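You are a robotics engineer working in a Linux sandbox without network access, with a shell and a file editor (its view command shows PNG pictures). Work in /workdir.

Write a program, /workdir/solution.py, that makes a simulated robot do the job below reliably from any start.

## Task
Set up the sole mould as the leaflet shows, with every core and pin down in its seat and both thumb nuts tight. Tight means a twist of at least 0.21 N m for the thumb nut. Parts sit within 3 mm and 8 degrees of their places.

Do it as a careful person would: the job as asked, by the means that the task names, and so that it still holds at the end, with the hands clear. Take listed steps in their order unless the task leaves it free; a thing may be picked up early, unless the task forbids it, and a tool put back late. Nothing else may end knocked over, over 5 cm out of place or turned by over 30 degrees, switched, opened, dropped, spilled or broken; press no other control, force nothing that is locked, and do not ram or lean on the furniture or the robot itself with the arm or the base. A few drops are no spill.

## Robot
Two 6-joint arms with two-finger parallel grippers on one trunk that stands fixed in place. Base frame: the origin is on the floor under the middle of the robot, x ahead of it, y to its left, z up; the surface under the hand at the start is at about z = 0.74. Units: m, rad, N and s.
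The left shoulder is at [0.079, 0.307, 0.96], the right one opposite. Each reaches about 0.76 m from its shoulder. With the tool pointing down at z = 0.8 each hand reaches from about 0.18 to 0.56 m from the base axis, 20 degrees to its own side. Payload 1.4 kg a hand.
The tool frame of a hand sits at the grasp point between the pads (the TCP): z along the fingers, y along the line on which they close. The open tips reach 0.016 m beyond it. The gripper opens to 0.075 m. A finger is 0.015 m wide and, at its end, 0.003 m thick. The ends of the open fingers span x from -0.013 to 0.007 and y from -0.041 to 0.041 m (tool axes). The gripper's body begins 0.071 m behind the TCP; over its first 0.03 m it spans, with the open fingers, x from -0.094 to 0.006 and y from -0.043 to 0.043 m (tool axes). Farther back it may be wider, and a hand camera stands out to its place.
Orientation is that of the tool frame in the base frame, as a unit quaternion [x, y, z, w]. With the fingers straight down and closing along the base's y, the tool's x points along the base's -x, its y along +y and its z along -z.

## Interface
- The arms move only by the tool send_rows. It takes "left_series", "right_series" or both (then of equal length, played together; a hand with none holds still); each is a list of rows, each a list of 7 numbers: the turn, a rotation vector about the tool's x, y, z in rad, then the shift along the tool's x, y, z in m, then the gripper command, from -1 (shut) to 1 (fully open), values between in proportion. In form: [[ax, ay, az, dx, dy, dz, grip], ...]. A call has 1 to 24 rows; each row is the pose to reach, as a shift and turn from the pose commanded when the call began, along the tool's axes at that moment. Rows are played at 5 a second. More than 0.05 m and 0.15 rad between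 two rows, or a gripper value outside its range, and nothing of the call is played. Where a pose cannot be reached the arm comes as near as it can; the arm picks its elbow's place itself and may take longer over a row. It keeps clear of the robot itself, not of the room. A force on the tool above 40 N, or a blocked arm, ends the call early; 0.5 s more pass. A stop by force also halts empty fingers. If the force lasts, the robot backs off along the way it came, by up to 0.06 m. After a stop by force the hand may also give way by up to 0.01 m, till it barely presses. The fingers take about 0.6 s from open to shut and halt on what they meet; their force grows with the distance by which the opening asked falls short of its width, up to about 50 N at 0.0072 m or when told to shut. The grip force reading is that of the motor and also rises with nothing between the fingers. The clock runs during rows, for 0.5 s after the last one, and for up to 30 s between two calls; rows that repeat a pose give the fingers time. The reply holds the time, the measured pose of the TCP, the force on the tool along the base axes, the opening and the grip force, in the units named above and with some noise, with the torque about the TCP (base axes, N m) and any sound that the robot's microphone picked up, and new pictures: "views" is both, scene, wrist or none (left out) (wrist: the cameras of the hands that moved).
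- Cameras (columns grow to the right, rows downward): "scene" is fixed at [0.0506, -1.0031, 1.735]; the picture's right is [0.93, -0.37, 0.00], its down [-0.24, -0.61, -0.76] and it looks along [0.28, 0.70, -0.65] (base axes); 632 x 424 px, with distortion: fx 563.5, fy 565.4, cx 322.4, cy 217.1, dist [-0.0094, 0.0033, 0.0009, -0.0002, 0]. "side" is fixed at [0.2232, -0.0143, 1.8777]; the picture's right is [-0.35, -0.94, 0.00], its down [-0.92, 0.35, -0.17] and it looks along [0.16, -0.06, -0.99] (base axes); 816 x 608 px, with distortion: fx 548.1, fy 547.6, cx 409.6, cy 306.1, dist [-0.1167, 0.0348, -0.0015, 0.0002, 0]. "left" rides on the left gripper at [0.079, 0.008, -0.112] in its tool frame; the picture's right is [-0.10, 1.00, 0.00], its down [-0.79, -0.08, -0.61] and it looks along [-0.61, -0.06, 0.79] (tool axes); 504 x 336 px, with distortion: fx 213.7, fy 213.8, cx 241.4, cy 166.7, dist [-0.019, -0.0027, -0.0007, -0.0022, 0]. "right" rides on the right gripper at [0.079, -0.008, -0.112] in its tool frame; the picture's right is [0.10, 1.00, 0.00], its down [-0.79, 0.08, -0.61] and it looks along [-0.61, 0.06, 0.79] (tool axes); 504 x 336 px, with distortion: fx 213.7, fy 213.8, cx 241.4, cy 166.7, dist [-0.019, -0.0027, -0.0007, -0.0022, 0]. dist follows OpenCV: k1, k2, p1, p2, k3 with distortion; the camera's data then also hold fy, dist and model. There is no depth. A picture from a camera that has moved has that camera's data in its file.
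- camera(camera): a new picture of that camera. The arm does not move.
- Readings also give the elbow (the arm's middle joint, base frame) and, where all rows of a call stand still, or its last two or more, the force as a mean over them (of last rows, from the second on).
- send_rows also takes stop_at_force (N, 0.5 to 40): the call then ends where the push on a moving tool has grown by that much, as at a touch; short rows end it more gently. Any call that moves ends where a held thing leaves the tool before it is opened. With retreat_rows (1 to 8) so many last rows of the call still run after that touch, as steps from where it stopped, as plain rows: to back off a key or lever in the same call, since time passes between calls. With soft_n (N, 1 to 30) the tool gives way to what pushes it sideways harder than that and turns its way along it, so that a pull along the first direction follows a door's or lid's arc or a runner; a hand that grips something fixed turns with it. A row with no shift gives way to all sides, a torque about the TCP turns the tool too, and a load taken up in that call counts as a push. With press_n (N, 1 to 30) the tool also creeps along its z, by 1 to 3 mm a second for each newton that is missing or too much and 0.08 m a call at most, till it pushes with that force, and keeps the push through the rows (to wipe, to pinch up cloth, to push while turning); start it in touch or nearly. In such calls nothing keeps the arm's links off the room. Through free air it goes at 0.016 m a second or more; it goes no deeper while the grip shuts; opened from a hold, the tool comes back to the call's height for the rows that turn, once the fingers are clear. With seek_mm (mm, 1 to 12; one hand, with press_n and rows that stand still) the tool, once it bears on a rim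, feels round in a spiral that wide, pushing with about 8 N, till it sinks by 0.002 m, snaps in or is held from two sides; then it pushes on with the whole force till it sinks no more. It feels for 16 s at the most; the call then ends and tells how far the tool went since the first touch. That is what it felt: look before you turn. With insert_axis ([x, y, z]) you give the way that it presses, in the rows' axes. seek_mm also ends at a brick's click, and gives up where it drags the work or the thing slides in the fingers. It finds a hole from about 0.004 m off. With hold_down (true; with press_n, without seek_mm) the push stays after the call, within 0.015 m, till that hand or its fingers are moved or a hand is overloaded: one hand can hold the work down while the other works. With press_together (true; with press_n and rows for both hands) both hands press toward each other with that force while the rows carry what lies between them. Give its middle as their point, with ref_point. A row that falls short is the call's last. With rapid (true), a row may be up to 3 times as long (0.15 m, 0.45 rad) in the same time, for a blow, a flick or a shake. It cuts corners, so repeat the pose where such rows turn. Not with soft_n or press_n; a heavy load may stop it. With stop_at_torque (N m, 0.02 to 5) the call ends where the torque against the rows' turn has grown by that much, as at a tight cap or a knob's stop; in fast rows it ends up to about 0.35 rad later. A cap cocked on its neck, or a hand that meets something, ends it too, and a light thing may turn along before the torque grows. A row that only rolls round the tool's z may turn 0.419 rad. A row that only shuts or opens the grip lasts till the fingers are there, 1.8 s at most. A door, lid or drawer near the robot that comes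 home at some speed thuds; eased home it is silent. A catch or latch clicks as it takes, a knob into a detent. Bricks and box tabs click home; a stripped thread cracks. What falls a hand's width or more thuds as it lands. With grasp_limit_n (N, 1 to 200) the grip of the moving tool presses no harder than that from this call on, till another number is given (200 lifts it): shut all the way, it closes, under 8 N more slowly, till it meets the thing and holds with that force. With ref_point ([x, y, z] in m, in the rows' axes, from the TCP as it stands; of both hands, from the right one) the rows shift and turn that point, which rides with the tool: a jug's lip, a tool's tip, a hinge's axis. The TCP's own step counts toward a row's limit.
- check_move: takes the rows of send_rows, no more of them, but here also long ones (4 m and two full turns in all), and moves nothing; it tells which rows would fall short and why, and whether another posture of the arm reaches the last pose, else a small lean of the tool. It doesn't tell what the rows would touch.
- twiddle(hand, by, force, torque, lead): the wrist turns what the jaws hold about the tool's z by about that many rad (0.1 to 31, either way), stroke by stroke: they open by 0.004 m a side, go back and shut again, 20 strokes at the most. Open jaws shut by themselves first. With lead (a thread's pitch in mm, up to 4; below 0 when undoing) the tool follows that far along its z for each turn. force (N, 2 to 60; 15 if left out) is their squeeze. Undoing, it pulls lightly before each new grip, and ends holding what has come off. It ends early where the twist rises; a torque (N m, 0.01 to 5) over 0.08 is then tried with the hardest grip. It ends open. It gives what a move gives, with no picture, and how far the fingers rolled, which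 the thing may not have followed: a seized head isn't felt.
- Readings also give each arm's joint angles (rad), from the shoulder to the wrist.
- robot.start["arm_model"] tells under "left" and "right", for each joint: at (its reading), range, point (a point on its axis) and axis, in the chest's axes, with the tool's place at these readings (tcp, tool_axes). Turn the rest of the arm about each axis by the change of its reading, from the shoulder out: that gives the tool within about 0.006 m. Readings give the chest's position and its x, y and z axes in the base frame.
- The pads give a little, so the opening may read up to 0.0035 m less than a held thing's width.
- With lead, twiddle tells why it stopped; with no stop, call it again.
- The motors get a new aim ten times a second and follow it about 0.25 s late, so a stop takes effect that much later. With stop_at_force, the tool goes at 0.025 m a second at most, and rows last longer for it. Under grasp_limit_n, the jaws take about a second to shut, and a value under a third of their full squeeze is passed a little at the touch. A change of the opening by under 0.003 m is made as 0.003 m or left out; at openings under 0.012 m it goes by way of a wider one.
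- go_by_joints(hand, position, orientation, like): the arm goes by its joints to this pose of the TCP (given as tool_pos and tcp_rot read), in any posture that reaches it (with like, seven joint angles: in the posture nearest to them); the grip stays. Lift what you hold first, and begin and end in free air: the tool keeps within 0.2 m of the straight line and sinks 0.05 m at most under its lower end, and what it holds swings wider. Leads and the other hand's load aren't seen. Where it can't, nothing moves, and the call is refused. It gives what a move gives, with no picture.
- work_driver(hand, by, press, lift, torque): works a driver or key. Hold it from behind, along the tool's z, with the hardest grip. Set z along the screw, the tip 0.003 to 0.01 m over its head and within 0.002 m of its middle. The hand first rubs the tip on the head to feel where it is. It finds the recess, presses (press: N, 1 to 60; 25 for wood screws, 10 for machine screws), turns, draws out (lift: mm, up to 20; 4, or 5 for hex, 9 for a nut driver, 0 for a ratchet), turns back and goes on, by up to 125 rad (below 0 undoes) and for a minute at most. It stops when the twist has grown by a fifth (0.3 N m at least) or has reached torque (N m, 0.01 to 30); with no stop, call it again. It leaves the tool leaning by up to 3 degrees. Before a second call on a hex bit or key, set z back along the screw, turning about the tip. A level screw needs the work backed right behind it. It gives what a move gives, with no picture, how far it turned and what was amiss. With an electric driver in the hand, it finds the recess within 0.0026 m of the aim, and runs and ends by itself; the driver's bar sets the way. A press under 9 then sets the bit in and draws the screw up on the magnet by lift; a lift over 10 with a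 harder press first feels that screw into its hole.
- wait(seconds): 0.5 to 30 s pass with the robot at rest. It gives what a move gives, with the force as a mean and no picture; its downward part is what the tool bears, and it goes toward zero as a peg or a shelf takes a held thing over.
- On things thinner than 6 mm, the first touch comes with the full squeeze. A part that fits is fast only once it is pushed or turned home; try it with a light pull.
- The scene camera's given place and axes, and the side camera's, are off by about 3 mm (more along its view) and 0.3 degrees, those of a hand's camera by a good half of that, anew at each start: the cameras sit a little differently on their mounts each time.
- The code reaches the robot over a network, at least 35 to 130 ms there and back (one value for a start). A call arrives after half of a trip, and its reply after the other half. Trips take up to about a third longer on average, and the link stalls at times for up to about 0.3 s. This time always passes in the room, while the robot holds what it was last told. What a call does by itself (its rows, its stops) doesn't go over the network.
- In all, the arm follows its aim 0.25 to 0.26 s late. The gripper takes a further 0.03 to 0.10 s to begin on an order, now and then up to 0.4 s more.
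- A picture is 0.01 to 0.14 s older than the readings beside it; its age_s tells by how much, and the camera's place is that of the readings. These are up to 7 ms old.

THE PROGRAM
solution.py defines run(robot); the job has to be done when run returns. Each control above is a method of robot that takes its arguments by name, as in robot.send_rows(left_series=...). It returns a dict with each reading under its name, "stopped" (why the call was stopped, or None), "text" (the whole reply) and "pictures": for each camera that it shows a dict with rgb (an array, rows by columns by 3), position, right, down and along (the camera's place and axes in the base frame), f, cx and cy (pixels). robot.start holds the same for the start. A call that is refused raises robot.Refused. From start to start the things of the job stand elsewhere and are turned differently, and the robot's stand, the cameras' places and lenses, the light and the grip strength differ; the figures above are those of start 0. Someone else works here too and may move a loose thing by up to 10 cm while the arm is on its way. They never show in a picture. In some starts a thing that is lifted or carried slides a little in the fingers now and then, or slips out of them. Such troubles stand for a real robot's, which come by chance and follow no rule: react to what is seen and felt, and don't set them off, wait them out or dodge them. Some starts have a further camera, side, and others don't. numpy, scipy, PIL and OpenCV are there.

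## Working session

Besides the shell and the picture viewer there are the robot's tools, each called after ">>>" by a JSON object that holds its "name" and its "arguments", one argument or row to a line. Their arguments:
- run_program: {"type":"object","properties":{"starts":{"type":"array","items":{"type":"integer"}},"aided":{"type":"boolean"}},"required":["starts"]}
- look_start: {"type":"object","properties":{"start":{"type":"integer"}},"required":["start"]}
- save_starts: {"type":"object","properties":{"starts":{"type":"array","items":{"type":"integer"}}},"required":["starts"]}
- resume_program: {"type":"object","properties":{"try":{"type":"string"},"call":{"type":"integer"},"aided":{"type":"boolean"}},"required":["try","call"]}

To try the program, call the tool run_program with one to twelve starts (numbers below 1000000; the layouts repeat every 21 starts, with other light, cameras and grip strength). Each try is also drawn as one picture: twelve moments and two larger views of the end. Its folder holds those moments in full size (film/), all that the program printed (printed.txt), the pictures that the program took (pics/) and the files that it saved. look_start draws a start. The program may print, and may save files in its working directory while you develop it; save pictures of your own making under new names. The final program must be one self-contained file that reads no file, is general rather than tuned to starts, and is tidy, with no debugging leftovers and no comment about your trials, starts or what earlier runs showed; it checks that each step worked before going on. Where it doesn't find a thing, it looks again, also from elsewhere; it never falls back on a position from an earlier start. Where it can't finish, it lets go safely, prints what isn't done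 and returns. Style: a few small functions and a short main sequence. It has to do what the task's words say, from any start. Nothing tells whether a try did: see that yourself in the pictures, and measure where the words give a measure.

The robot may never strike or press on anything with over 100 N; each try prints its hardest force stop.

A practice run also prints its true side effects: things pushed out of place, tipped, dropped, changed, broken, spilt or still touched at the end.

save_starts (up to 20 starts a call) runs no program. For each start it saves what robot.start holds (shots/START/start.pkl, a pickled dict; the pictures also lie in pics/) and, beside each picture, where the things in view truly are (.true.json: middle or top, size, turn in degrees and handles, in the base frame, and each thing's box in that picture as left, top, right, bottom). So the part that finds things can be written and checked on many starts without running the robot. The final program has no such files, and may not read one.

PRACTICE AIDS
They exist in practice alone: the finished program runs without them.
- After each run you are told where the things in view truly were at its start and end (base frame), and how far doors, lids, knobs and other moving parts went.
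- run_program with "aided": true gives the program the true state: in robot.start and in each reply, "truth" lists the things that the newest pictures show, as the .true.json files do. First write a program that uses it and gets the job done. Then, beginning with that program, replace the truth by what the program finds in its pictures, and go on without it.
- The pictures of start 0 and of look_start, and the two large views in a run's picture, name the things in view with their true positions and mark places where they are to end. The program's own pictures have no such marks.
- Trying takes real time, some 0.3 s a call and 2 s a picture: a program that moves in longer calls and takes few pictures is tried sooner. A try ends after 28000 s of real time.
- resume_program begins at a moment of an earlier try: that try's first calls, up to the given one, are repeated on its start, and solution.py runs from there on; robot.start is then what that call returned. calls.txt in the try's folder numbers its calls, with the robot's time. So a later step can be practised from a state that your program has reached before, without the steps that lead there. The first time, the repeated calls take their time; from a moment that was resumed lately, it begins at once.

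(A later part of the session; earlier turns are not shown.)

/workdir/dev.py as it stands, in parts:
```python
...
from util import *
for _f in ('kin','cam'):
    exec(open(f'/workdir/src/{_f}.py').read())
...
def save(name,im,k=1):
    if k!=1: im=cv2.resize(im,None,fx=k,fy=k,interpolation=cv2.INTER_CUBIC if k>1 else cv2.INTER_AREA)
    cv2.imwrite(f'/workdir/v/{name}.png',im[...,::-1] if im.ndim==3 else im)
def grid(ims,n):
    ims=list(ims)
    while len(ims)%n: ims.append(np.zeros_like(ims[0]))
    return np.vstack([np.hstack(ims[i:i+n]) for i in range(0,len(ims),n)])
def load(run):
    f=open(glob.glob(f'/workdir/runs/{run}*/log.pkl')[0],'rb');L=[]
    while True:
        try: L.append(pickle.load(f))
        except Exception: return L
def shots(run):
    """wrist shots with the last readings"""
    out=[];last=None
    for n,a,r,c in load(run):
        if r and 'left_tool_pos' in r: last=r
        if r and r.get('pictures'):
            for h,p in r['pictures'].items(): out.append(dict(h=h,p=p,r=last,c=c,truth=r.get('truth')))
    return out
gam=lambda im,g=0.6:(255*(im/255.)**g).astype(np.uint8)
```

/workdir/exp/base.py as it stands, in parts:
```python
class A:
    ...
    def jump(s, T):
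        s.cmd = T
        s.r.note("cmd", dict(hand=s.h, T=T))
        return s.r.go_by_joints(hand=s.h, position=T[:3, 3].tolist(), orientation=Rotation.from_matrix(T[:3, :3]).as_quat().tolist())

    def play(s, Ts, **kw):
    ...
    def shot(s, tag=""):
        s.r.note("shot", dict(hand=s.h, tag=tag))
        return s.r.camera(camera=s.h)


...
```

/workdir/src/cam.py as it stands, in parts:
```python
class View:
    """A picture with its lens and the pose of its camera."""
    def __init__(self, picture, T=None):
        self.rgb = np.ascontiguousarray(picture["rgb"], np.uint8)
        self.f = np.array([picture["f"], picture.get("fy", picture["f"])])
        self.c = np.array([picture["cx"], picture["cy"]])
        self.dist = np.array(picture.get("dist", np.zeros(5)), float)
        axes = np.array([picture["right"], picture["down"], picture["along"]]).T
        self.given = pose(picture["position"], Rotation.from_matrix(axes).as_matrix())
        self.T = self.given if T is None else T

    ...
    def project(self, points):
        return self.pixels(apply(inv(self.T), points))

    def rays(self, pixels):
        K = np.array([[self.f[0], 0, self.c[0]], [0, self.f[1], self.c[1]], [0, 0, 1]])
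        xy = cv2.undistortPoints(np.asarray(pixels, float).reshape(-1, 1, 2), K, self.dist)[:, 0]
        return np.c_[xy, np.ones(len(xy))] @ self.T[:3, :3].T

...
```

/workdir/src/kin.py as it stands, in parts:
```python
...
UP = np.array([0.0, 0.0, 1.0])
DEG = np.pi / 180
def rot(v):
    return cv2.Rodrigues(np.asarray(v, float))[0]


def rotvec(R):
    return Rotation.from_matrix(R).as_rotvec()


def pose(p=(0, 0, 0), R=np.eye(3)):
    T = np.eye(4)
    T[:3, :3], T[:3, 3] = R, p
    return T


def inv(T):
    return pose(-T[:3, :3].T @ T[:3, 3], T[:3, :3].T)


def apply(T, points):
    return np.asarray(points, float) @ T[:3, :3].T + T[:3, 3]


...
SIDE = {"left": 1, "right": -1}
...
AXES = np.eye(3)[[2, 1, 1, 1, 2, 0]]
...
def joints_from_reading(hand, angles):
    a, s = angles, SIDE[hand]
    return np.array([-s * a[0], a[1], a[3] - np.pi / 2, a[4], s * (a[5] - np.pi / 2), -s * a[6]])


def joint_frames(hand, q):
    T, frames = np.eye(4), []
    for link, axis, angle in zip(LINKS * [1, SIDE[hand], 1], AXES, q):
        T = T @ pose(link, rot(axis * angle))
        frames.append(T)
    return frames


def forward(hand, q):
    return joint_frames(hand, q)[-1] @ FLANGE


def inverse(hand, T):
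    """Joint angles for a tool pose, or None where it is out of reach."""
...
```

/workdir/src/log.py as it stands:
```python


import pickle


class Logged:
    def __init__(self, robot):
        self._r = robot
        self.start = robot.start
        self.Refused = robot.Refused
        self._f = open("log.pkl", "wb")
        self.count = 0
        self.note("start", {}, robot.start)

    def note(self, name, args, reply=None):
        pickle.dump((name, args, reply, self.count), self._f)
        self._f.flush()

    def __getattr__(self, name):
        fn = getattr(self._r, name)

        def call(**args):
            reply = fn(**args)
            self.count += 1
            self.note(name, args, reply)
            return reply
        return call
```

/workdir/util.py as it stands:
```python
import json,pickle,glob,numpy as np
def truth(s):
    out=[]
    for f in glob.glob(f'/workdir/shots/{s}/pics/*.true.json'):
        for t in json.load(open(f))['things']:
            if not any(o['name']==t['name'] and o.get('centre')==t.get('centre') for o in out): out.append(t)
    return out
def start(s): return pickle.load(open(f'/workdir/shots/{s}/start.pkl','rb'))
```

View /workdir/v/a.png

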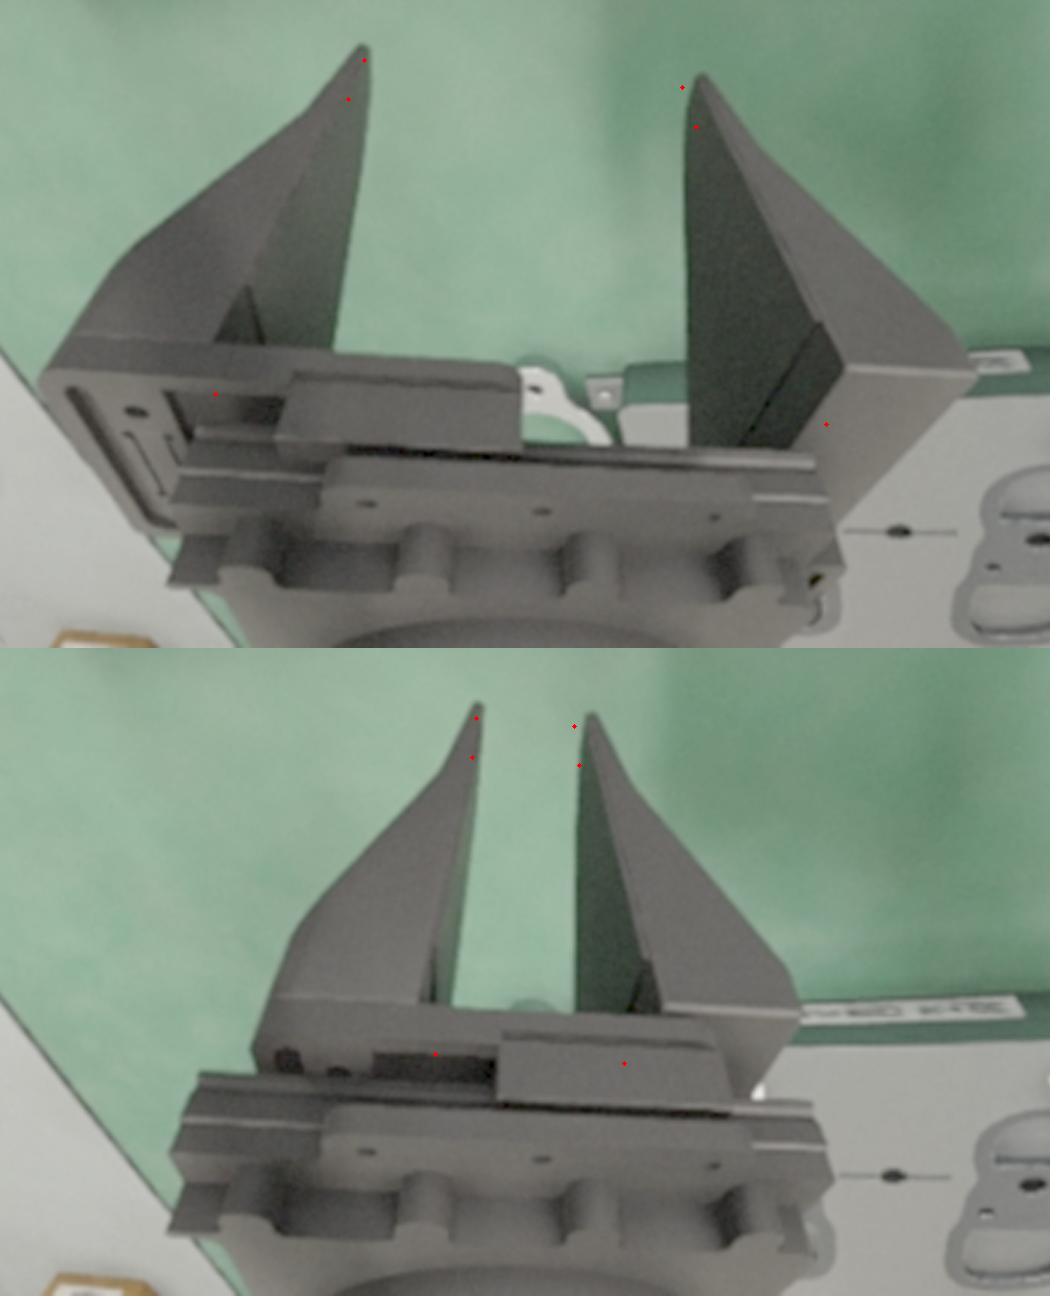

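```bash
cd /workdir; cat > src/edges.py <<'E'


def resample(points, step=0.0015):
    """A closed outline with evenly spaced points."""
    p = np.vstack([points, points[:1]])
    s = np.r_[0, np.cumsum(np.linalg.norm(np.diff(p, axis=0), axis=1))]
    at = np.linspace(0, s[-1], int(s[-1] / step), endpoint=False)
    return np.stack([np.interp(at, s, p[:, k]) for k in (0, 1)], 1)


def curve(mm, per=6):
    """A smooth closed outline along control points in millimetres."""
    p = np.reshape(mm, (-1, 2)) / 1000
    t = np.arange(per)[:, None, None] / per
    weights = [(1 - t) ** 3, 3 * t ** 3 - 6 * t ** 2 + 4, -3 * t ** 3 + 3 * t ** 2 + 3 * t + 1, t ** 3]
    return sum(w / 6 * np.roll(p, 1 - k, 0) for k, w in enumerate(weights)).swapaxes(0, 1).reshape(-1, 2)


def circle(radius, centre=(0, 0), count=32):
    a = np.arange(count) * 2 * np.pi / count
    return np.c_[np.cos(a), np.sin(a)] * radius + centre[:2]


def box(width, length, corner, count=40):
    arcs = circle(corner, count=16)
    out = []
    for k, sign in enumerate(([1, 1], [-1, 1], [-1, -1], [1, -1])):
        out.append(arcs[np.arange(4 * k, 4 * k + 5) % 16] + np.multiply(sign, [width / 2 - corner, length / 2 - corner]))
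    return np.vstack([np.vstack([a, np.linspace(a[-1], b[0], count)[1:-1]]) for a, b in zip(out, out[1:] + out[:1])])


def mirrored(outline):
    return (outline * [-1, 1])[::-1]


def lifted(outline, z):
    return np.c_[outline, np.full(len(outline), z)]


class Shape:
    """A part as a stack of layers: (outlines, bottom, top, ink, walls). The ink is a mix of colours that is
    higher inside the outlines than outside; without walls only the rim of the top face is looked for."""

    def __init__(self, *layers):
        self.layers = layers
        rows = []
        for index, (outlines, bottom, top, ink, walls) in enumerate(layers):
            for line in outlines:
                along = lifted(np.roll(line, -1, 0) - np.roll(line, 1, 0), 0) / 2
                out = np.cross(along, UP) / np.linalg.norm(along, axis=1)[:, None]
                up, before, after = UP + 0 * out, out + np.roll(out, 1, 0), out + np.roll(out, -1, 0)
                kinds = [(top, along, up, -up, out)]
                if walls:
                    kinds = [(top, along, up, out, out + up), (bottom, along, -up, out, out - up)]
                    kinds += [(bottom + (top - bottom) * (k + 0.5) / 7, up * (top - bottom) / 7, before, after, out)
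                              for k in range(7)]
                for z, *vectors in kinds:
                    rows.append(np.hstack([lifted(line, z), *vectors, ink + 0 * out, np.full((len(line), 1), index)]))
        self.samples = np.vstack(rows)

    def cover(self, view, T, mask=None, skip=None):
        """Marks the pixels that the part covers."""
        mask = np.zeros(view.rgb.shape[:2], np.uint8) if mask is None else mask
        for index, (outlines, bottom, top, _, _) in enumerate(self.layers):
            if index != skip and top > bottom:
                for z in np.linspace(bottom, top, 9):
                    polygons = [view.project(apply(T, lifted(line, z))) for line in outlines]
                    cv2.fillPoly(mask, [np.int32(p * 8) for p in polygons], 1, shift=3)
        return mask

    def visible(self, view, T):
        """Indices of the samples that lie on the part's contour in this view."""
        s = self.samples
        eye = apply(inv(T), view.T[:3, 3]) - s[:, :3]
        index = np.flatnonzero(((eye * s[:, 6:9]).sum(1) > 0) != ((eye * s[:, 9:12]).sum(1) > 0))
        if sum(layer[4] for layer in self.layers) > 1:
            pixels = view.project(apply(T, s[index, :3]))
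            hidden = np.zeros(len(index), bool)
            for k in range(len(self.layers)):
                hidden |= (s[index, 18] == k) & (lookup(self.cover(view, T, skip=k), pixels) > 0)
            index = index[~hidden]
        return index

    def edges(self, view, T):
        """Rows of point, step along the edge, outward direction and ink, in the base frame."""
        s = self.samples[self.visible(view, T)]
        return np.hstack([apply(T, s[:, :3]), s[:, 3:6] @ T[:3, :3].T, s[:, 12:15] @ T[:3, :3].T, s[:, 15:18]])


def lookup(image, pixels, outside=1):
    u, v = np.rint(pixels[..., 0]).astype(int), np.rint(pixels[..., 1]).astype(int)
    inside = (u >= 3) & (v >= 3) & (u < image.shape[1] - 3) & (v < image.shape[0] - 3)
    return np.where(inside, image[v * inside, u * inside], outside)


def grown(mask, pixels):
    return cv2.dilate(mask, cv2.getStructuringElement(cv2.MORPH_ELLIPSE, (2 * pixels + 1,) * 2))


def edge_pixels(view, edges):
    """Pixel, outward normal and length in pixels of each edge sample."""
    at = view.project(edges[:, :3])
    step = (view.project(edges[:, :3] + edges[:, 3:6] * 0.1) - at) * 10
    length = np.linalg.norm(step, axis=1) + 1e-9
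    normal = step[:, ::-1] * [1, -1] / length[:, None]
    out = view.project(edges[:, :3] + edges[:, 6:9] * 1e-4) - at
    return at, normal * np.sign((normal * out).sum(1))[:, None], length


def find_edges(view, at, normal, ink, reach, blocked):
    """Offset along each normal to where the ink falls off most, and how clear that edge is."""
    offsets = np.arange(-reach - 1.5, reach + 1.6, 0.5)
    line = np.float32(at[:, None] + normal[:, None] * offsets[:, None])
    colours = cv2.remap(view.smooth, line[..., 0], line[..., 1], cv2.INTER_CUBIC, borderMode=cv2.BORDER_REPLICATE)
    level = (colours * ink[:, None]).sum(2)
    fall = level[:, :-4] - level[:, 4:]
    clear = fall / (colours.mean(2)[:, 2:-2] + 25)
    peak = (fall[:, 1:-1] >= fall[:, :-2]) & (fall[:, 1:-1] > fall[:, 2:]) & (lookup(blocked, line[:, 3:-3]) == 0)
    offsets, clear = offsets[3:-3], np.where(peak, clear[:, 1:-1], 0)
    best = np.argmax(clear / (1 + (offsets / reach) ** 2), 1)
    rows = np.arange(len(at))
    a, b, c = (fall[rows, best + k] for k in range(3))
    shift = np.clip(0.25 * (a - c) / np.minimum(a - 2 * b + c, -1e-6), -0.25, 0.25)
    return offsets[best] + shift, np.clip((clear[rows, best] - 0.03) / 0.09, 0, 1)


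def moved(edges, T):
    return np.hstack([apply(T, edges[:, :3]), edges[:, 3:6] @ T[:3, :3].T, edges[:, 6:9] @ T[:3, :3].T, edges[:, 9:]])


def twist(x, centre):
    """The motion of a shift x[:3] and a turn x[3:] about a centre."""
    R = rot(x[3:])
    return pose(centre + x[:3] - R @ centre, R)


def fit_edges(view, edges, blocked, centre, spread, reaches=(8, 5, 3, 2, 2), x=None):
    """Moves the edges onto the picture. The columns of spread are the motions to be expected.
    Gives the motion, the share of the contour that matches, its length in pixels and its information."""
    spread = np.diag(spread) if np.ndim(spread) == 1 else spread
    x = np.zeros(spread.shape[1]) if x is None else x
    share, length, info = 0.0, 0.0, np.zeros((6, 6))
    edges = edges[apply(inv(view.T), edges[:, :3])[:, 2] > 0.03]
    for reach in reaches:
        now = moved(edges, twist(spread @ x, centre))
        at, normal, size = edge_pixels(view, now)
        use = lookup(blocked, at) == 0
        if use.sum() < 6:
            return np.eye(4), 0.0, 0.0, info
        now, at, normal, size = now[use], at[use], normal[use], np.minimum(size[use], 4)
        offset, clear = find_edges(view, at, normal, now[:, 9:], reach, blocked)
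        J = np.stack([((view.project(apply(twist(d, centre), now[:, :3])) - at) * normal).sum(1)
                      for d in np.eye(6) * 1e-5], 1) * 1e5
        A, dx = J @ spread, 0 * x
        for width in (reach, reach / 2, reach / 4):
            weight = size * clear / (1 + ((offset - A @ dx) / width) ** 2) ** 2
            dx = np.linalg.solve(A.T * weight @ A + np.eye(len(x)), A.T @ (weight * offset) - x)
        x = x + dx
        length = float(np.sum(size * (clear > 0.2) * (np.abs(offset - A @ dx) < 0.9)))
        share, info = length / size.sum(), J.T * weight @ J
    return twist(spread @ x, centre), share, length, info


def search_edges(view, edges, blocked, centre, spread, tries=3000, keep=6):
    """Like fit_edges, from farther off: many motions are scored and the best ones refined."""
    spread = np.diag(spread) if np.ndim(spread) == 1 else spread
    at, normal, size = edge_pixels(view, edges)
    near = np.flatnonzero(np.all(np.abs(at - view.c) < view.c + 30, 1) & (apply(inv(view.T), edges[:, :3])[:, 2] > 0.03))
    if len(near) < 6:
        return np.eye(4), 0.0, 0.0, np.zeros((6, 6))
    near = near[::len(near) // 150 + 1]
    guesses = np.random.default_rng(0).uniform(-2, 2, (tries, spread.shape[1]))
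    guesses[0] = 0
    motions = guesses @ spread.T
    points = np.einsum("kij,nj->kni", Rotation.from_rotvec(motions[:, 3:]).as_matrix(), edges[near, :3] - centre)
    at = view.project(points + centre + motions[:, None, :3])
    soft = cv2.GaussianBlur(view.smooth, (0, 0), 1.5)
    inner, outer = (cv2.remap(soft, np.float32(at + k * normal[near]), None, cv2.INTER_LINEAR) for k in (-2, 2))
    fall = ((inner - outer) * edges[near, 9:]).sum(2) / ((inner + outer).mean(2) / 2 + 25)
    score = (np.clip(fall, -0.05, 0.15) * (lookup(blocked, at) == 0)).sum(1)
    fits = [fit_edges(view, edges, blocked, centre, spread, (6, 4, 3, 2, 2), guesses[k]) for k in np.argsort(-score)[:keep]]
    return max(fits, key=lambda fit: fit[1] * fit[2])
E
python3 - <<'E'
import re
s=open('/workdir/src/cam.py').read()
s=s.replace("        self.f = np","        self.smooth = cv2.GaussianBlur(np.float32(self.rgb), (0, 0), 0.6)\n        self.f = np")
open('/workdir/src/cam.py','w').write(s)
s=open('/workdir/dev.py').read().replace("('kin','cam')","('kin','cam','edges')")
s+='''
def draw(v,E,k=3,blocked=None,g=0.7,col=(255,0,0),im=None):
    if im is None: im=cv2.resize(gam(v.rgb,g),None,fx=k,fy=k,interpolation=cv2.INTER_CUBIC)
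    at=v.project(E[:,:3])
    if blocked is not None: at=at[lookup(blocked,at)==0]
    for u in np.rint((at+0.5)*k-0.5).astype(int):
        if 0<=u[0]<im.shape[1] and 0<=u[1]<im.shape[0]: im[u[1]:u[1]+1+(k>3),u[0]:u[0]+1+(k>3)]=col
    return im
'''
open('/workdir/dev.py','w').write(s)
E
cat > exp/finger.py <<'E'
from dev import *
MOUNT={'left':pose([0.079,0.0078,-0.1123],rot([-0.4964,-0.5476,1.6016])),'right':pose([0.079,-0.0078,-0.1123],rot([-0.5335,-0.484,1.4154]))}
S=shots('004')
s=[s for s in S if s['c']==162][0]
v=View(s['p'],MOUNT['right'].copy());v.T[1,3]-=0.002
px=lambda u:(np.array(u)+[200,360]-1)/3
def tri(a,b,sg):
    f=lambda p:np.r_[v.project(p*[1,sg,1]+[0,sg*0.0375,0])-px(a),v.project(p*[1,sg,1]+[0,sg*0.01155,0])-px(b)]
    return least_squares(f,[0,0,0.]).x*1000
for a,b,sg in [((363,45),(478,55),-1),((305,113),(441,123),-1),((128,252),(305,270),-1),((40,380),(251,405),-1),((702,73),(591,64),1),((757,147),(632,137),1),((945,330),(789,322),1),((977,375),(801,363),1),((845,365),(665,357),1),((520,368),(712,375),-1)]: print(sg,tri(a,b,sg))
for u,sg in [((369,55),-1),((370,90),-1),((362,170),-1),((333,350),-1),((694,82),1),((687,120),1),((686,200),1),((688,445),1)]:
    d=v.rays(px(u))[0];o=v.T[:3,3];print(sg,(o+d*(sg*0.0375-o[1])/d[1])*1000)
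for u in [(520,447),(815,453),(175,450),(168,585),(845,568)]:
    d=v.rays(px(u))[0];o=v.T[:3,3];print((o+d*(-0.075-o[2])/d[2])*1000)
E
python3 - < exp/finger.py
```

```text
-1 [ 4.3484  1.7602 15.303 ]
-1 [  4.4039   7.353  -11.9469]
-1 [  2.4758  23.8725 -48.004 ]
-1 [  1.2241  25.2056 -68.7413]
1 [ 5.3438  0.9348 13.9996]
1 [  3.3964   7.5909 -10.1564]
1 [  0.5341  27.6261 -51.2004]
1 [  5.5948  23.7995 -62.2712]
1 [  4.0981   5.3326 -61.024 ]
-1 [  4.2641 -34.357  -63.8852]
-1 [  3.3711 -37.5     12.8641]
-1 [ -5.2858 -37.5     11.781 ]
-1 [-18.5021 -37.5     -1.1879]
-1 [-36.9041 -37.5    -35.8783]
1 [ 2.3607 37.5    14.7963]
1 [-6.5476 37.5    11.8608]
1 [-19.0414  37.5     -2.7608]
1 [-50.1283  37.5    -45.2829]
[  4.9127  -3.1271 -75.    ]
[  6.4177  32.4187 -75.    ]
[ -0.1523 -43.8965 -75.    ]
[-47.2709 -56.2154 -75.    ]
[-29.651  51.721 -75.   ]
```

```bash
cd /workdir; cat > exp/ba.py <<'E'
from dev import *
def ba(items,build,theta,sig_theta,reaches,free=None,verbose=True,reg=None):
    """items: dicts with v (view), blocked, group (id), centre, spread, T. build(theta,item,idx)->edges in world (before correction).
    groups share a pose correction."""
    theta=np.array(theta,float);th0=theta.copy()
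    G={}
    for it in items: G.setdefault(it['group'],it.get('x',np.zeros(it['spread'].shape[1])))
    for reach in reaches:
        nt=len(theta);H=np.diag(1/np.array(sig_theta)**2*np.ones(nt));g=-H@(theta-th0)
        if reg is not None: H=H+reg;g=g-reg@(theta-th0)
        models=[build(theta)]+[build(theta+d) for d in np.eye(nt)*0.01]
        blocks={};res=[]
        for it in items:
            v=it['v'];x=G[it['group']];C=twist(it['spread']@x,it['centre'])
            E0,idx=models[0](it,C,None)
            at,nr,size=edge_pixels(v,E0);use=(lookup(it['blocked'],at)==0)&(apply(inv(v.T),E0[:,:3])[:,2]>0.03)
            if use.sum()<6: continue
            idx=idx[use];E0=E0[use];at=at[use];nr=nr[use];size=np.minimum(size[use],4)
            off,cl=find_edges(v,at,nr,E0[:,9:],reach,it['blocked'])
            w=size*cl/(1+(off/(reach/2.5))**2)**2*it.get('w',1)
            Jp=np.stack([((v.project(apply(twist(d,it['centre']),E0[:,:3]))-at)*nr).sum(1) for d in np.eye(6)*1e-5],1)*1e5@it['spread']
            Jt=np.stack([((v.project(m(it,C,idx))-at)*nr).sum(1) for m in models[1:]],1)*100
            b=blocks.setdefault(it['group'],[np.eye(len(x)),np.zeros((len(x),nt)),-x.copy()])
            b[0]+=Jp.T*w@Jp;b[1]+=Jp.T*w@Jt;b[2]+=Jp.T@(w*off);H+=Jt.T*w@Jt;g+=Jt.T@(w*off)
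            res.append(np.abs(off[cl>0.3]));it['share']=np.mean((cl>0.2)&(np.abs(off)<0.9));it['med']=np.median(np.abs(off[cl>0.3]))
        for b in blocks.values():
            K=np.linalg.inv(b[0]);H-=b[1].T@K@b[1];g-=b[1].T@K@b[2]
        dt=np.linalg.solve(H,g);theta+=dt
        for k,b in blocks.items(): G[k]=G[k]+np.linalg.solve(b[0],b[2]-b[1]@dt)
        if verbose: print(reach,'median',np.median(np.concatenate(res)).round(3),'step',np.abs(dt).max().round(3))
    for it in items: it['x']=G[it['group']];it['C']=twist(it['spread']@it['x'],it['centre'])
    return theta,np.sqrt(np.diag(np.linalg.inv(H)))
def shape_model(shape):
    def f(it,C,idx):
        sh=shape[it['kind']] if isinstance(shape,dict) else shape
        T=C@it['T']
        if idx is None: return sh.edges(it['v'],T),sh.visible(it['v'],T)
        return apply(T,sh.samples[idx,:3])
    return f
E
cat > exp/finger2.py <<'E'
exec(open('exp/ba.py').read())
MOUNT={'left':pose([0.079,0.0078,-0.1123],rot([-0.4964,-0.5476,1.6016])),'right':pose([0.079,-0.0078,-0.1123],rot([-0.5335,-0.484,1.4154]))}
def fedges(F,w):
    out=[]
    for sg in(1,-1):
        P=(F+[0,w/2,0])*[1,sg,1]
        for k,(a,b) in enumerate(zip(P,P[1:])):
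            n=[12,6,3,2,10,16][k];o=[[0,-sg,0]]*3+[[0,0,1]]+[[0,sg,0]]*2
            for t in (np.arange(n)+.5)/n: out.append(np.r_[a+(b-a)*t,(b-a)/n,o[k],-.33,-.33,-.33])
    return np.array(out)
F0=np.array([(-50,0,-45),(-17,0,-2),(-4,0,13),(4,0,16),(4.5,2.5,14),(4.5,7.4,-11),(3,25,-49)],float)
def build(th):
    F=th.reshape(-1,3)/1000;cache={}
    def f(it,C,idx):
        if it['wd'] not in cache: cache[it['wd']]=fedges(F,it['wd'])
        E=moved(cache[it['wd']],C)
        return (E,np.arange(len(E))) if idx is None else E[idx,:3]
    return f
items=[]
def add(p,h,w,g,wt=1):
    v=View(p,MOUNT[h]);b=np.zeros(v.rgb.shape[:2],np.uint8);b[232:]=1
    items.append(dict(v=v,blocked=b,group=g,centre=MOUNT[h][:3,3],spread=np.diag([.0017]*3+[.003]*3),wd=w,w=wt))
for s in range(40):
    d=start(s)
    for h in SIDE: add(d['pictures'][h],h,0.075,(s,h))
for s in shots('004'):
    if s['c'] in (125,127,164,166): add(s['p'],s['h'],s['r'][s['h']+'_grip_width'],(0,s['h']),5)
sig=np.ones((7,3))*5;sig[:4,1]=0.01;sig[3,2]=0.3;sig[[0,6],2]=0.01
th,sd=ba(items,build,F0.ravel(),sig.ravel(),(12,10,8,6,4,3,2,2,2))
print(th.reshape(-1,3).round(2).tolist());X=np.array([it['spread']@it['x'] for it in items[:80]]);print(X[::2].mean(0)*1000,X[1::2].mean(0)*1000,X.std(0)*1000,np.sort([it['share'] for it in items]).round(2)[:20])
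save('a',grid([draw(it['v'],build(th)(it,it['C'],None)[0])[360:780,270:1250] for it in (items[-2],items[-1],items[64])],1))
E
python3 - < exp/finger2.py
```

```text
12 median 2.078 step 5.178
10 median 0.154 step 1.713
8 median 0.109 step 0.306
6 median 0.099 step 0.167
4 median 0.096 step 0.151
3 median 0.09 step 0.077
2 median 0.09 step 0.064
2 median 0.088 step 0.033
2 median 0.088 step 0.025
[[-45.53, 0.01, -45.0], [-17.68, 0.02, 0.4], [-4.45, -0.0, 15.11], [5.88, 0.0, 15.24], [6.96, 2.28, 14.74], [7.08, 7.09, -12.55], [7.35, 21.95, -49.0]]
[ 0.0976 -0.2254 -0.1685 -0.0683 -0.0971 -0.2772] [-0.054  -0.3952 -0.4476  1.0116 -0.0322  0.5584] [1.4423 1.0081 1.7516 1.4545 1.0401 0.9167] [0.84 0.86 0.86 0.87 0.88 0.88 0.89 0.89 0.89 0.89 0.89 0.9  0.9  0.9  0.9  0.9  0.91 0.91 0.91 0.91]
```

View /workdir/v/a.png

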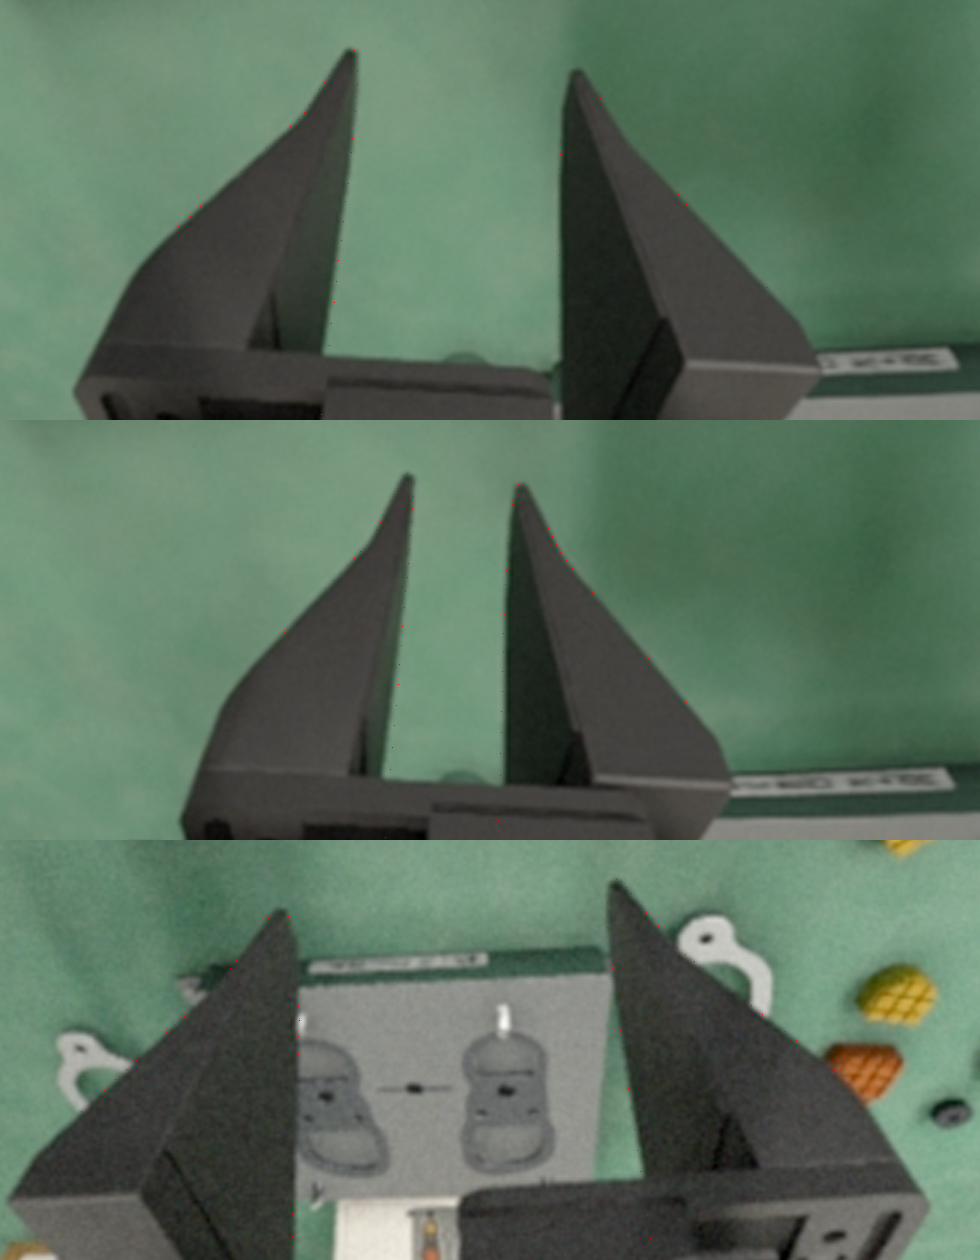

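```bash
cd /workdir; cat > src/hand.py <<'E'


BRIGHT, DARK = np.full(3, 1 / 3), np.full(3, -1 / 3)
WARM, NOT_GREEN, RED = np.array([0.7, 0, -0.7]), np.array([0.9, -1.2, 0.3]), np.array([1.0, -0.3, 0])
FINGER = np.array([[-45.5, 0, -45], [-17.7, 0, 0.4], [-4.45, 0, 15.1], [5.9, 0, 15.25], [6.95, 2.3, 14.75],
                   [7.1, 7.1, -12.55], [7.35, 21.95, -49]]) / 1000


def finger_edges(opening):
    rows = []
    for side in (1, -1):
        corners = (FINGER + [0, opening / 2, 0]) * [1, side, 1]
        outward = [[0, -side, 0]] * 3 + [UP] + [[0, side, 0]] * 2
        for a, b, out, count in zip(corners, corners[1:], outward, (12, 6, 3, 2, 10, 16)):
            rows += [np.r_[a + (b - a) * (k + 0.5) / count, (b - a) / count, out, DARK] for k in range(count)]
    return np.array(rows)


def hand_mask(view, mount, opening):
    """The pixels that a hand covers in its own camera."""
    mask = np.zeros(view.rgb.shape[:2], np.uint8)
    root = np.array([[0.007, 0.027, -0.064], [-0.06, 0.027, -0.075], [-0.07, 0, -0.075]])
    finger = np.vstack([FINGER, root]) + [0, opening / 2, 0]
    body = np.array([[0.007, opening / 2 + 0.027, -0.06], [0, 0.05, -0.073], [-0.06, 0.06, -0.075], [0, 0.05, -0.11]])
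    for points in (finger[1:6], finger[[0, 1, 5, 6, 7, 8, 9]], np.vstack([body, body * [1, -1, 1]])):
        for side in (1, -1):
            pixels = view.pixels(apply(inv(mount), points * [1, side, 1]))
            cv2.fillConvexPoly(mask, cv2.convexHull(np.int32(np.rint(pixels))), 1)
    return grown(mask, 2)
E
sed -i "s/('kin','cam','edges')/('kin','cam','edges','hand')/" dev.py
cat >> dev.py <<'E'
MOUNT={'left':pose([0.079,0.0078,-0.1123],rot([-0.4964,-0.5476,1.6016])),'right':pose([0.079,-0.0078,-0.1123],rot([-0.5335,-0.484,1.4154]))}
def mounts(st):
    out={}
    for h in SIDE:
        T=forward(h,joints_from_reading(h,st['arm_model'][h]['at']));v=View(st['pictures'][h]);G=inv(T)@v.given;v.T=G
        b=np.zeros(v.rgb.shape[:2],np.uint8);b[232:]=1
        C,sh,ln,_=fit_edges(v,finger_edges(0.075),b,G[:3,3],[.002]*3+[.003]*3,(14,10,6,3,2,2))
        out[h]=(G,inv(C)@G)
    return out
def wrist_items(run):
    S=shots(run);M=mounts(load(run)[0][2]);out=[]
    for s in S:
        if s['h'] in SIDE:
            h=s['h'];v=View(s['p']);tool=v.given@inv(M[h][0]);v.T=tool@M[h][1]
            out.append(dict(s,v=v,tool=tool,mount=M[h][1],blocked=hand_mask(v,M[h][1],s['r'][h+'_grip_width']),run=run))
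    return out
E
cat > exp/plate.py <<'E'
exec(open('exp/ba.py').read())
px=np.array([(361,866),(400,859),(440,836),(470,798),(484,750),(486,700),(483,640),(487,570),(491,490),(500,455),(512,420),(517,360),(515,295),(497,250),(455,210),(400,182),(330,168),(280,173),(240,200),(215,250),(207,320),(207,390),(214,430),(230,480),(235,550),(242,590),(252,630),(246,670),(238,720),(242,770),(262,816),(305,853)])
C0=resample((px-[84,537.5])*[1,-1]/4*0.992,9.5)
t=np.roll(C0,-1,0)-np.roll(C0,1,0);N0=t[:,::-1]*[1,-1]/np.linalg.norm(t,axis=1)[:,None]
th0=np.r_[279,255.5,68.7,13.4-5.6,20,4.2,-18.5,7,-24,7.7,58,4.5,0.3,np.zeros(len(C0))+0.5]
def mk(th):
    W,Ln,cx,py,pdx,pr,sy,sr,by,br,rl,rw,hz=th[:13]/1000
    sole=curve(C0+N0*th[13:,None],4)
    holes=[circle(pr,(cx+pdx,py),12),circle(pr,(cx-pdx,py),12),circle(sr,(cx,sy),16)]
    run=resample(box(0.021,0.0045,0.0003),0.0015)*[(rl/2-0.008)/0.021,rw/0.0045]+[rl/4+0.004,by]
    return Shape(([box(W,Ln,0.009)],0,0,NOT_GREEN,False),([sole,mirrored(sole),run,mirrored(run)],hz,hz,DARK,False),(holes+[mirrored(h) for h in holes]+[circle(br,(0,by),16)],0,0,DARK,False))
if __name__=='__main__':
    PT=pose([0.579,-0.05,0.7765],rot([0,0,-np.pi/2]));sh=mk(th0)
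    items=[]
    for it in wrist_items('004'):
        v=it['v'];c=it['tool'][:3,3]
        C,s,l,_=search_edges(v,sh.edges(v,PT),it['blocked'],c,[.004]*3+[.04]*3,6000,10)
        print(it['c'],it['h'][0],round(s,2),int(l),np.round((apply(inv(C),c)-c)*1000,1),np.round(it['tool'][:3,:3].T@rotvec(inv(C)[:3,:3])/DEG,1))
        if s>0.5 and l>300:
            v.T=inv(C)@v.T;items.append(dict(it,T=PT,group=len(items),centre=c,spread=np.diag([.01]*3+[.05]*3)))
    pickle.dump(items,open('exp/plate_items.pkl','wb'))
E
python3 - < exp/plate.py
```

```text
0 r 0.87 330 [4.3 8.3 5.5] [-2.8  1.7 -1.6]
0 l 0.89 533 [ 2.  -2.5  3.4] [-0.6  1.5  1.1]
4 l 0.85 481 [ 1.9 -1.8  3.2] [-1.4  1.2  1. ]
88 l 0.8 1057 [ -5.1   7.1 -11. ] [-2.   3.6  1.6]
90 l 0.76 708 [-0.6  0.4 -1.5] [-1.6  1.6  1.5]
92 l 0.69 853 [0.  3.2 0.8] [-1.9  0.8  1.8]
94 l 0.83 1110 [2.7 5.8 3. ] [-2.4  0.5  1.5]
96 l 0.75 1058 [ 1.9  5.4 -0.1] [-2.1  1.2  1.7]
98 l 0.78 816 [-1.   2.8 -0.6] [-0.5 -2.6  1.6]
100 l 0.79 815 [-2.1  2.5 -2. ] [-1.  -2.6  0.9]
102 l 0.93 536 [2.9 4.9 1.9] [-2.2  1.5  0.9]
104 l 0.84 909 [3.8 4.7 0.6] [-2.   1.5  1.1]
106 l 0.15 34 [-3.3 -0.8 -3.6] [0.3 6.4 4.1]
108 l 0.59 101 [ 0.3 -4.5  3. ] [-1.4  1.6  0.9]
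110 l 0.0 0 [0. 0. 0.] [0. 0. 0.]
112 l 0.91 125 [ 0.3 -4.1  3.2] [-1.7  0.8  0.3]
114 l 0.0 0 [0. 0. 0.] [0. 0. 0.]
116 l 0.33 71 [-4.8 -6.2  1.7] [-0.   4.1  5.7]
118 l 0.92 212 [-1.9 -2.   0.7] [-2.1 -2.2  0.7]
120 l 0.87 720 [1.  1.6 3.4] [-1.9  0.4  0.7]
123 l 0.89 488 [ 2.8 -1.2  3.7] [-1.3  1.4  1.3]
125 l 0.87 591 [ 2.6 -1.   4.2] [-1.4  1.4  1.3]
127 l 0.87 651 [ 2.3 -0.8  4.2] [-1.3  1.4  1.2]
129 l 0.87 663 [ 1.9 -0.9  4.5] [-1.4  1.4  1.2]
131 r 0.81 1085 [ 1.5 -6.7 -1.5] [ 0.1  3.4 -1.5]
133 r 0.69 480 [ 0.5 -4.9 -5.7] [ 0.4  3.6 -1.6]
135 r 0.75 782 [-1.6 -3.8 -4.1] [ 1.   3.2 -2.5]
137 r 0.81 1072 [-0.6 -8.6  2.4] [ 1.6  3.1 -1.7]
139 r 0.74 1014 [  2.5 -11.8  -7. ] [ 1.2  3.8 -1.4]
141 r 0.84 862 [-4.7 -1.  -1.7] [ 3.3 -1.1 -0.8]
143 r 0.17 204 [-8.8 -2.6  5.2] [1.7 2.3 4.7]
145 r 0.92 1020 [17.6 -0.4 14.3] [-0.1 -0.7 -1.5]
147 r 0.67 64 [ 0.   2.  -0.4] [-0.5  0.6 -2. ]
149 r 0.65 209 [-3.  -3.6 -3.9] [ 2.8  6.  -1.4]
151 r 0.71 231 [-3.7  1.4  2.2] [-3.3 -2.4 -1.3]
153 r 0.8 575 [ 3.9 -5.1  5.6] [ 1.4  2.6 -1.9]
155 r 0.85 174 [4.3 5.3 5.8] [ 0.5  3.5 -1.9]
157 r 0.0 0 [0. 0. 0.] [0. 0. 0.]
159 r 0.0 0 [0. 0. 0.] [0. 0. 0.]
162 r 0.81 216 [ 8.6 -1.8  0.9] [ 2.5  0.9 -0.6]
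164 r 0.84 287 [ 8.3 -3.8  1. ] [ 2.2  1.1 -0.8]
166 r 0.86 324 [ 8.2 -5.1  3.4] [ 2.5  1.1 -0.9]
168 r 0.85 334 [ 8.5 -5.4  3.8] [ 2.7  1.1 -1.1]
171 l 0.77 412 [1.9 0.1 1.7] [-0.7  2.1  1. ]
```

```bash
cd /workdir; cat >> src/kin.py <<'E'


def jacobian(hand, q, point):
    """Columns: how each joint shifts a point that rides with the tool, and turns the tool."""
    frames = joint_frames(hand, q)
    axes = np.array([T[:3, :3] @ axis for T, axis in zip(frames, AXES)])
    return np.vstack([np.cross(axes, point - np.array(frames)[:, :3, 3]).T, axes.T])


def read_joints(hand, reply):
    """The joint angles, refined by the finer readings of the tool and the elbow."""
    q = joints_from_reading(hand, reply[hand + "_joint angles"])
    T, elbow = forward(hand, q), joint_frames(hand, q)[2][:3, 3]
    turn = rotvec(Rotation.from_quat(reply[hand + "_tcp_rot"]).as_matrix() @ T[:3, :3].T)
    A = np.vstack([np.eye(6), jacobian(hand, q, T[:3, 3]), jacobian(hand, q, elbow)[:3] * [1, 1, 0, 0, 0, 0]])
    b = np.r_[np.zeros(6), reply[hand + "_tool_pos"] - T[:3, 3], turn, reply[hand + "_elbow"] - elbow]
    weight = np.repeat([1, 1, 5, 1, 5], 3)
    return q + np.linalg.lstsq(A * weight[:, None], b * weight, rcond=None)[0]
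E
cat >> exp/base.py <<'E'


def jmove(s, q1, hold=0, speed=1.0):
    q0 = s.q
    n = 1
    while True:
        Ts = [forward(s.h, q0 + (q1 - q0) * (0.5 - 0.5 * np.cos(np.pi * k / n))) for k in range(n + 1)]
        D = [inv(a) @ b for a, b in zip(Ts, Ts[1:])]
        if all(np.linalg.norm(d[:3, 3]) < 0.045 * speed and np.linalg.norm(rotvec(d[:3, :3])) < 0.3 * speed for d in D):
            break
        n += 1
    Ts = Ts[1:] + [Ts[-1]] * hold
    for i in range(0, len(Ts), 24):
        r = s.play(Ts[i:i + 24], rapid=True)
        if r["stopped"] or "out of reach" in r["text"]:
            print("STOP", r["text"][-400:])
            s.jump(Ts[-1])
            break
    s.q = q1
    return r


def jplay(s, qs):
    r = s.play([forward(s.h, q) for q in qs], rapid=True)
    s.q = qs[-1]
    if r["stopped"] or "out of reach" in r["text"]:
        print("STOP", r["text"][-400:])
        s.jump(forward(s.h, s.q))
    return r


def rand_pose(rng, hand, c, r, z, lean=(-30, 42), margin=-1.0):
    while True:
        T = P(c[0] + rng.uniform(-r, r), c[1] + rng.uniform(-r, r), rng.uniform(*z), rng.uniform(-150, 150), rng.uniform(*lean))
        q = inverse(hand, T)
        if q is not None and q[2] > margin and abs(q[3]) < 1.42 and abs(q[5]) < 1.95:
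            return q
E
cat > exp/e2.py <<'E'


def run(robot):
    robot = Logged(robot)
    rng = np.random.default_rng(int(robot.start["left_tool_pos"][0] * 1e4))
    truth = robot.start["truth"]
    band = np.array([6, 30, 20, 22, 18, 16]) / 1000
    arms = [A(robot, "left"), A(robot, "right")]
    for s in arms:
        s.home = P(0.3, 0.38 * SIDE[s.h], 0.92, 0, 0)
        s.jump(s.home); s.q = inverse(s.h, s.cmd)
    for s in arms:
        sg = SIDE[s.h]
        for k in range(18):
            q = rand_pose(rng, s.h, (0.55, -0.05 + 0.03 * sg), 0.08, (0.845, 0.9))
            d = rng.choice([-1, 1], 6); d[1] = 1; d[2] = -1 if k % 2 else 1
            jmove(s, s.q - [0, 0.1, 0, 0, 0, 0])
            jmove(s, q - d * 0.06)
            mode = k % 3
            if mode == 0:
                qs = [q - d * 0.06 * (1 - a) + d * band * a for a in (0.3, 0.6, 0.85, 1, 1, 1)]
            elif mode == 1:
                qs = [q - d * 0.06 * (1 - a) + d * band * a for a in (0.3, 0.5, 0.6, 0.7, 0.8, 0.87, 0.92, 0.96, 0.98, 1, 1, 1)]
            else:
                qs = [q - d * 0.03, q, q] + [q + d * band * a * (-1) ** i for i, a in enumerate(np.linspace(1.7, 0.6, 16))] + [q, q]
            r = jplay(s, qs)
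            print(s.h[0], mode, np.round((read_joints(s.h, r) - q) * 1000 * (d if mode < 2 else 1)).astype(int), d)
            s.shot("plate")
        for t in truth:
            if t["centre"][1] * sg > 0.1 and t["name"] not in ("strap pin", "size stamp", "thumb nut", "leaflet"):
                for k in range(6 if "ring" in t["name"] or "rack" in t["name"] else 3):
                    q = rand_pose(rng, s.h, t["centre"], 0.05 if "ring" in t["name"] or "rack" in t["name"] else 0.01, (0.81, 0.85), (-35, 25))
                    jmove(s, s.q - [0, 0.12, 0, 0, 0, 0])
                    jmove(s, q - [0, 0.12, 0, 0, 0, 0])
                    jmove(s, q, 2)
                    s.shot(t["name"])
        jmove(s, inverse(s.h, s.home))
E
cat src/kin.py src/cam.py src/log.py exp/base.py exp/e2.py > solution.py
```

```text
(no output)
```

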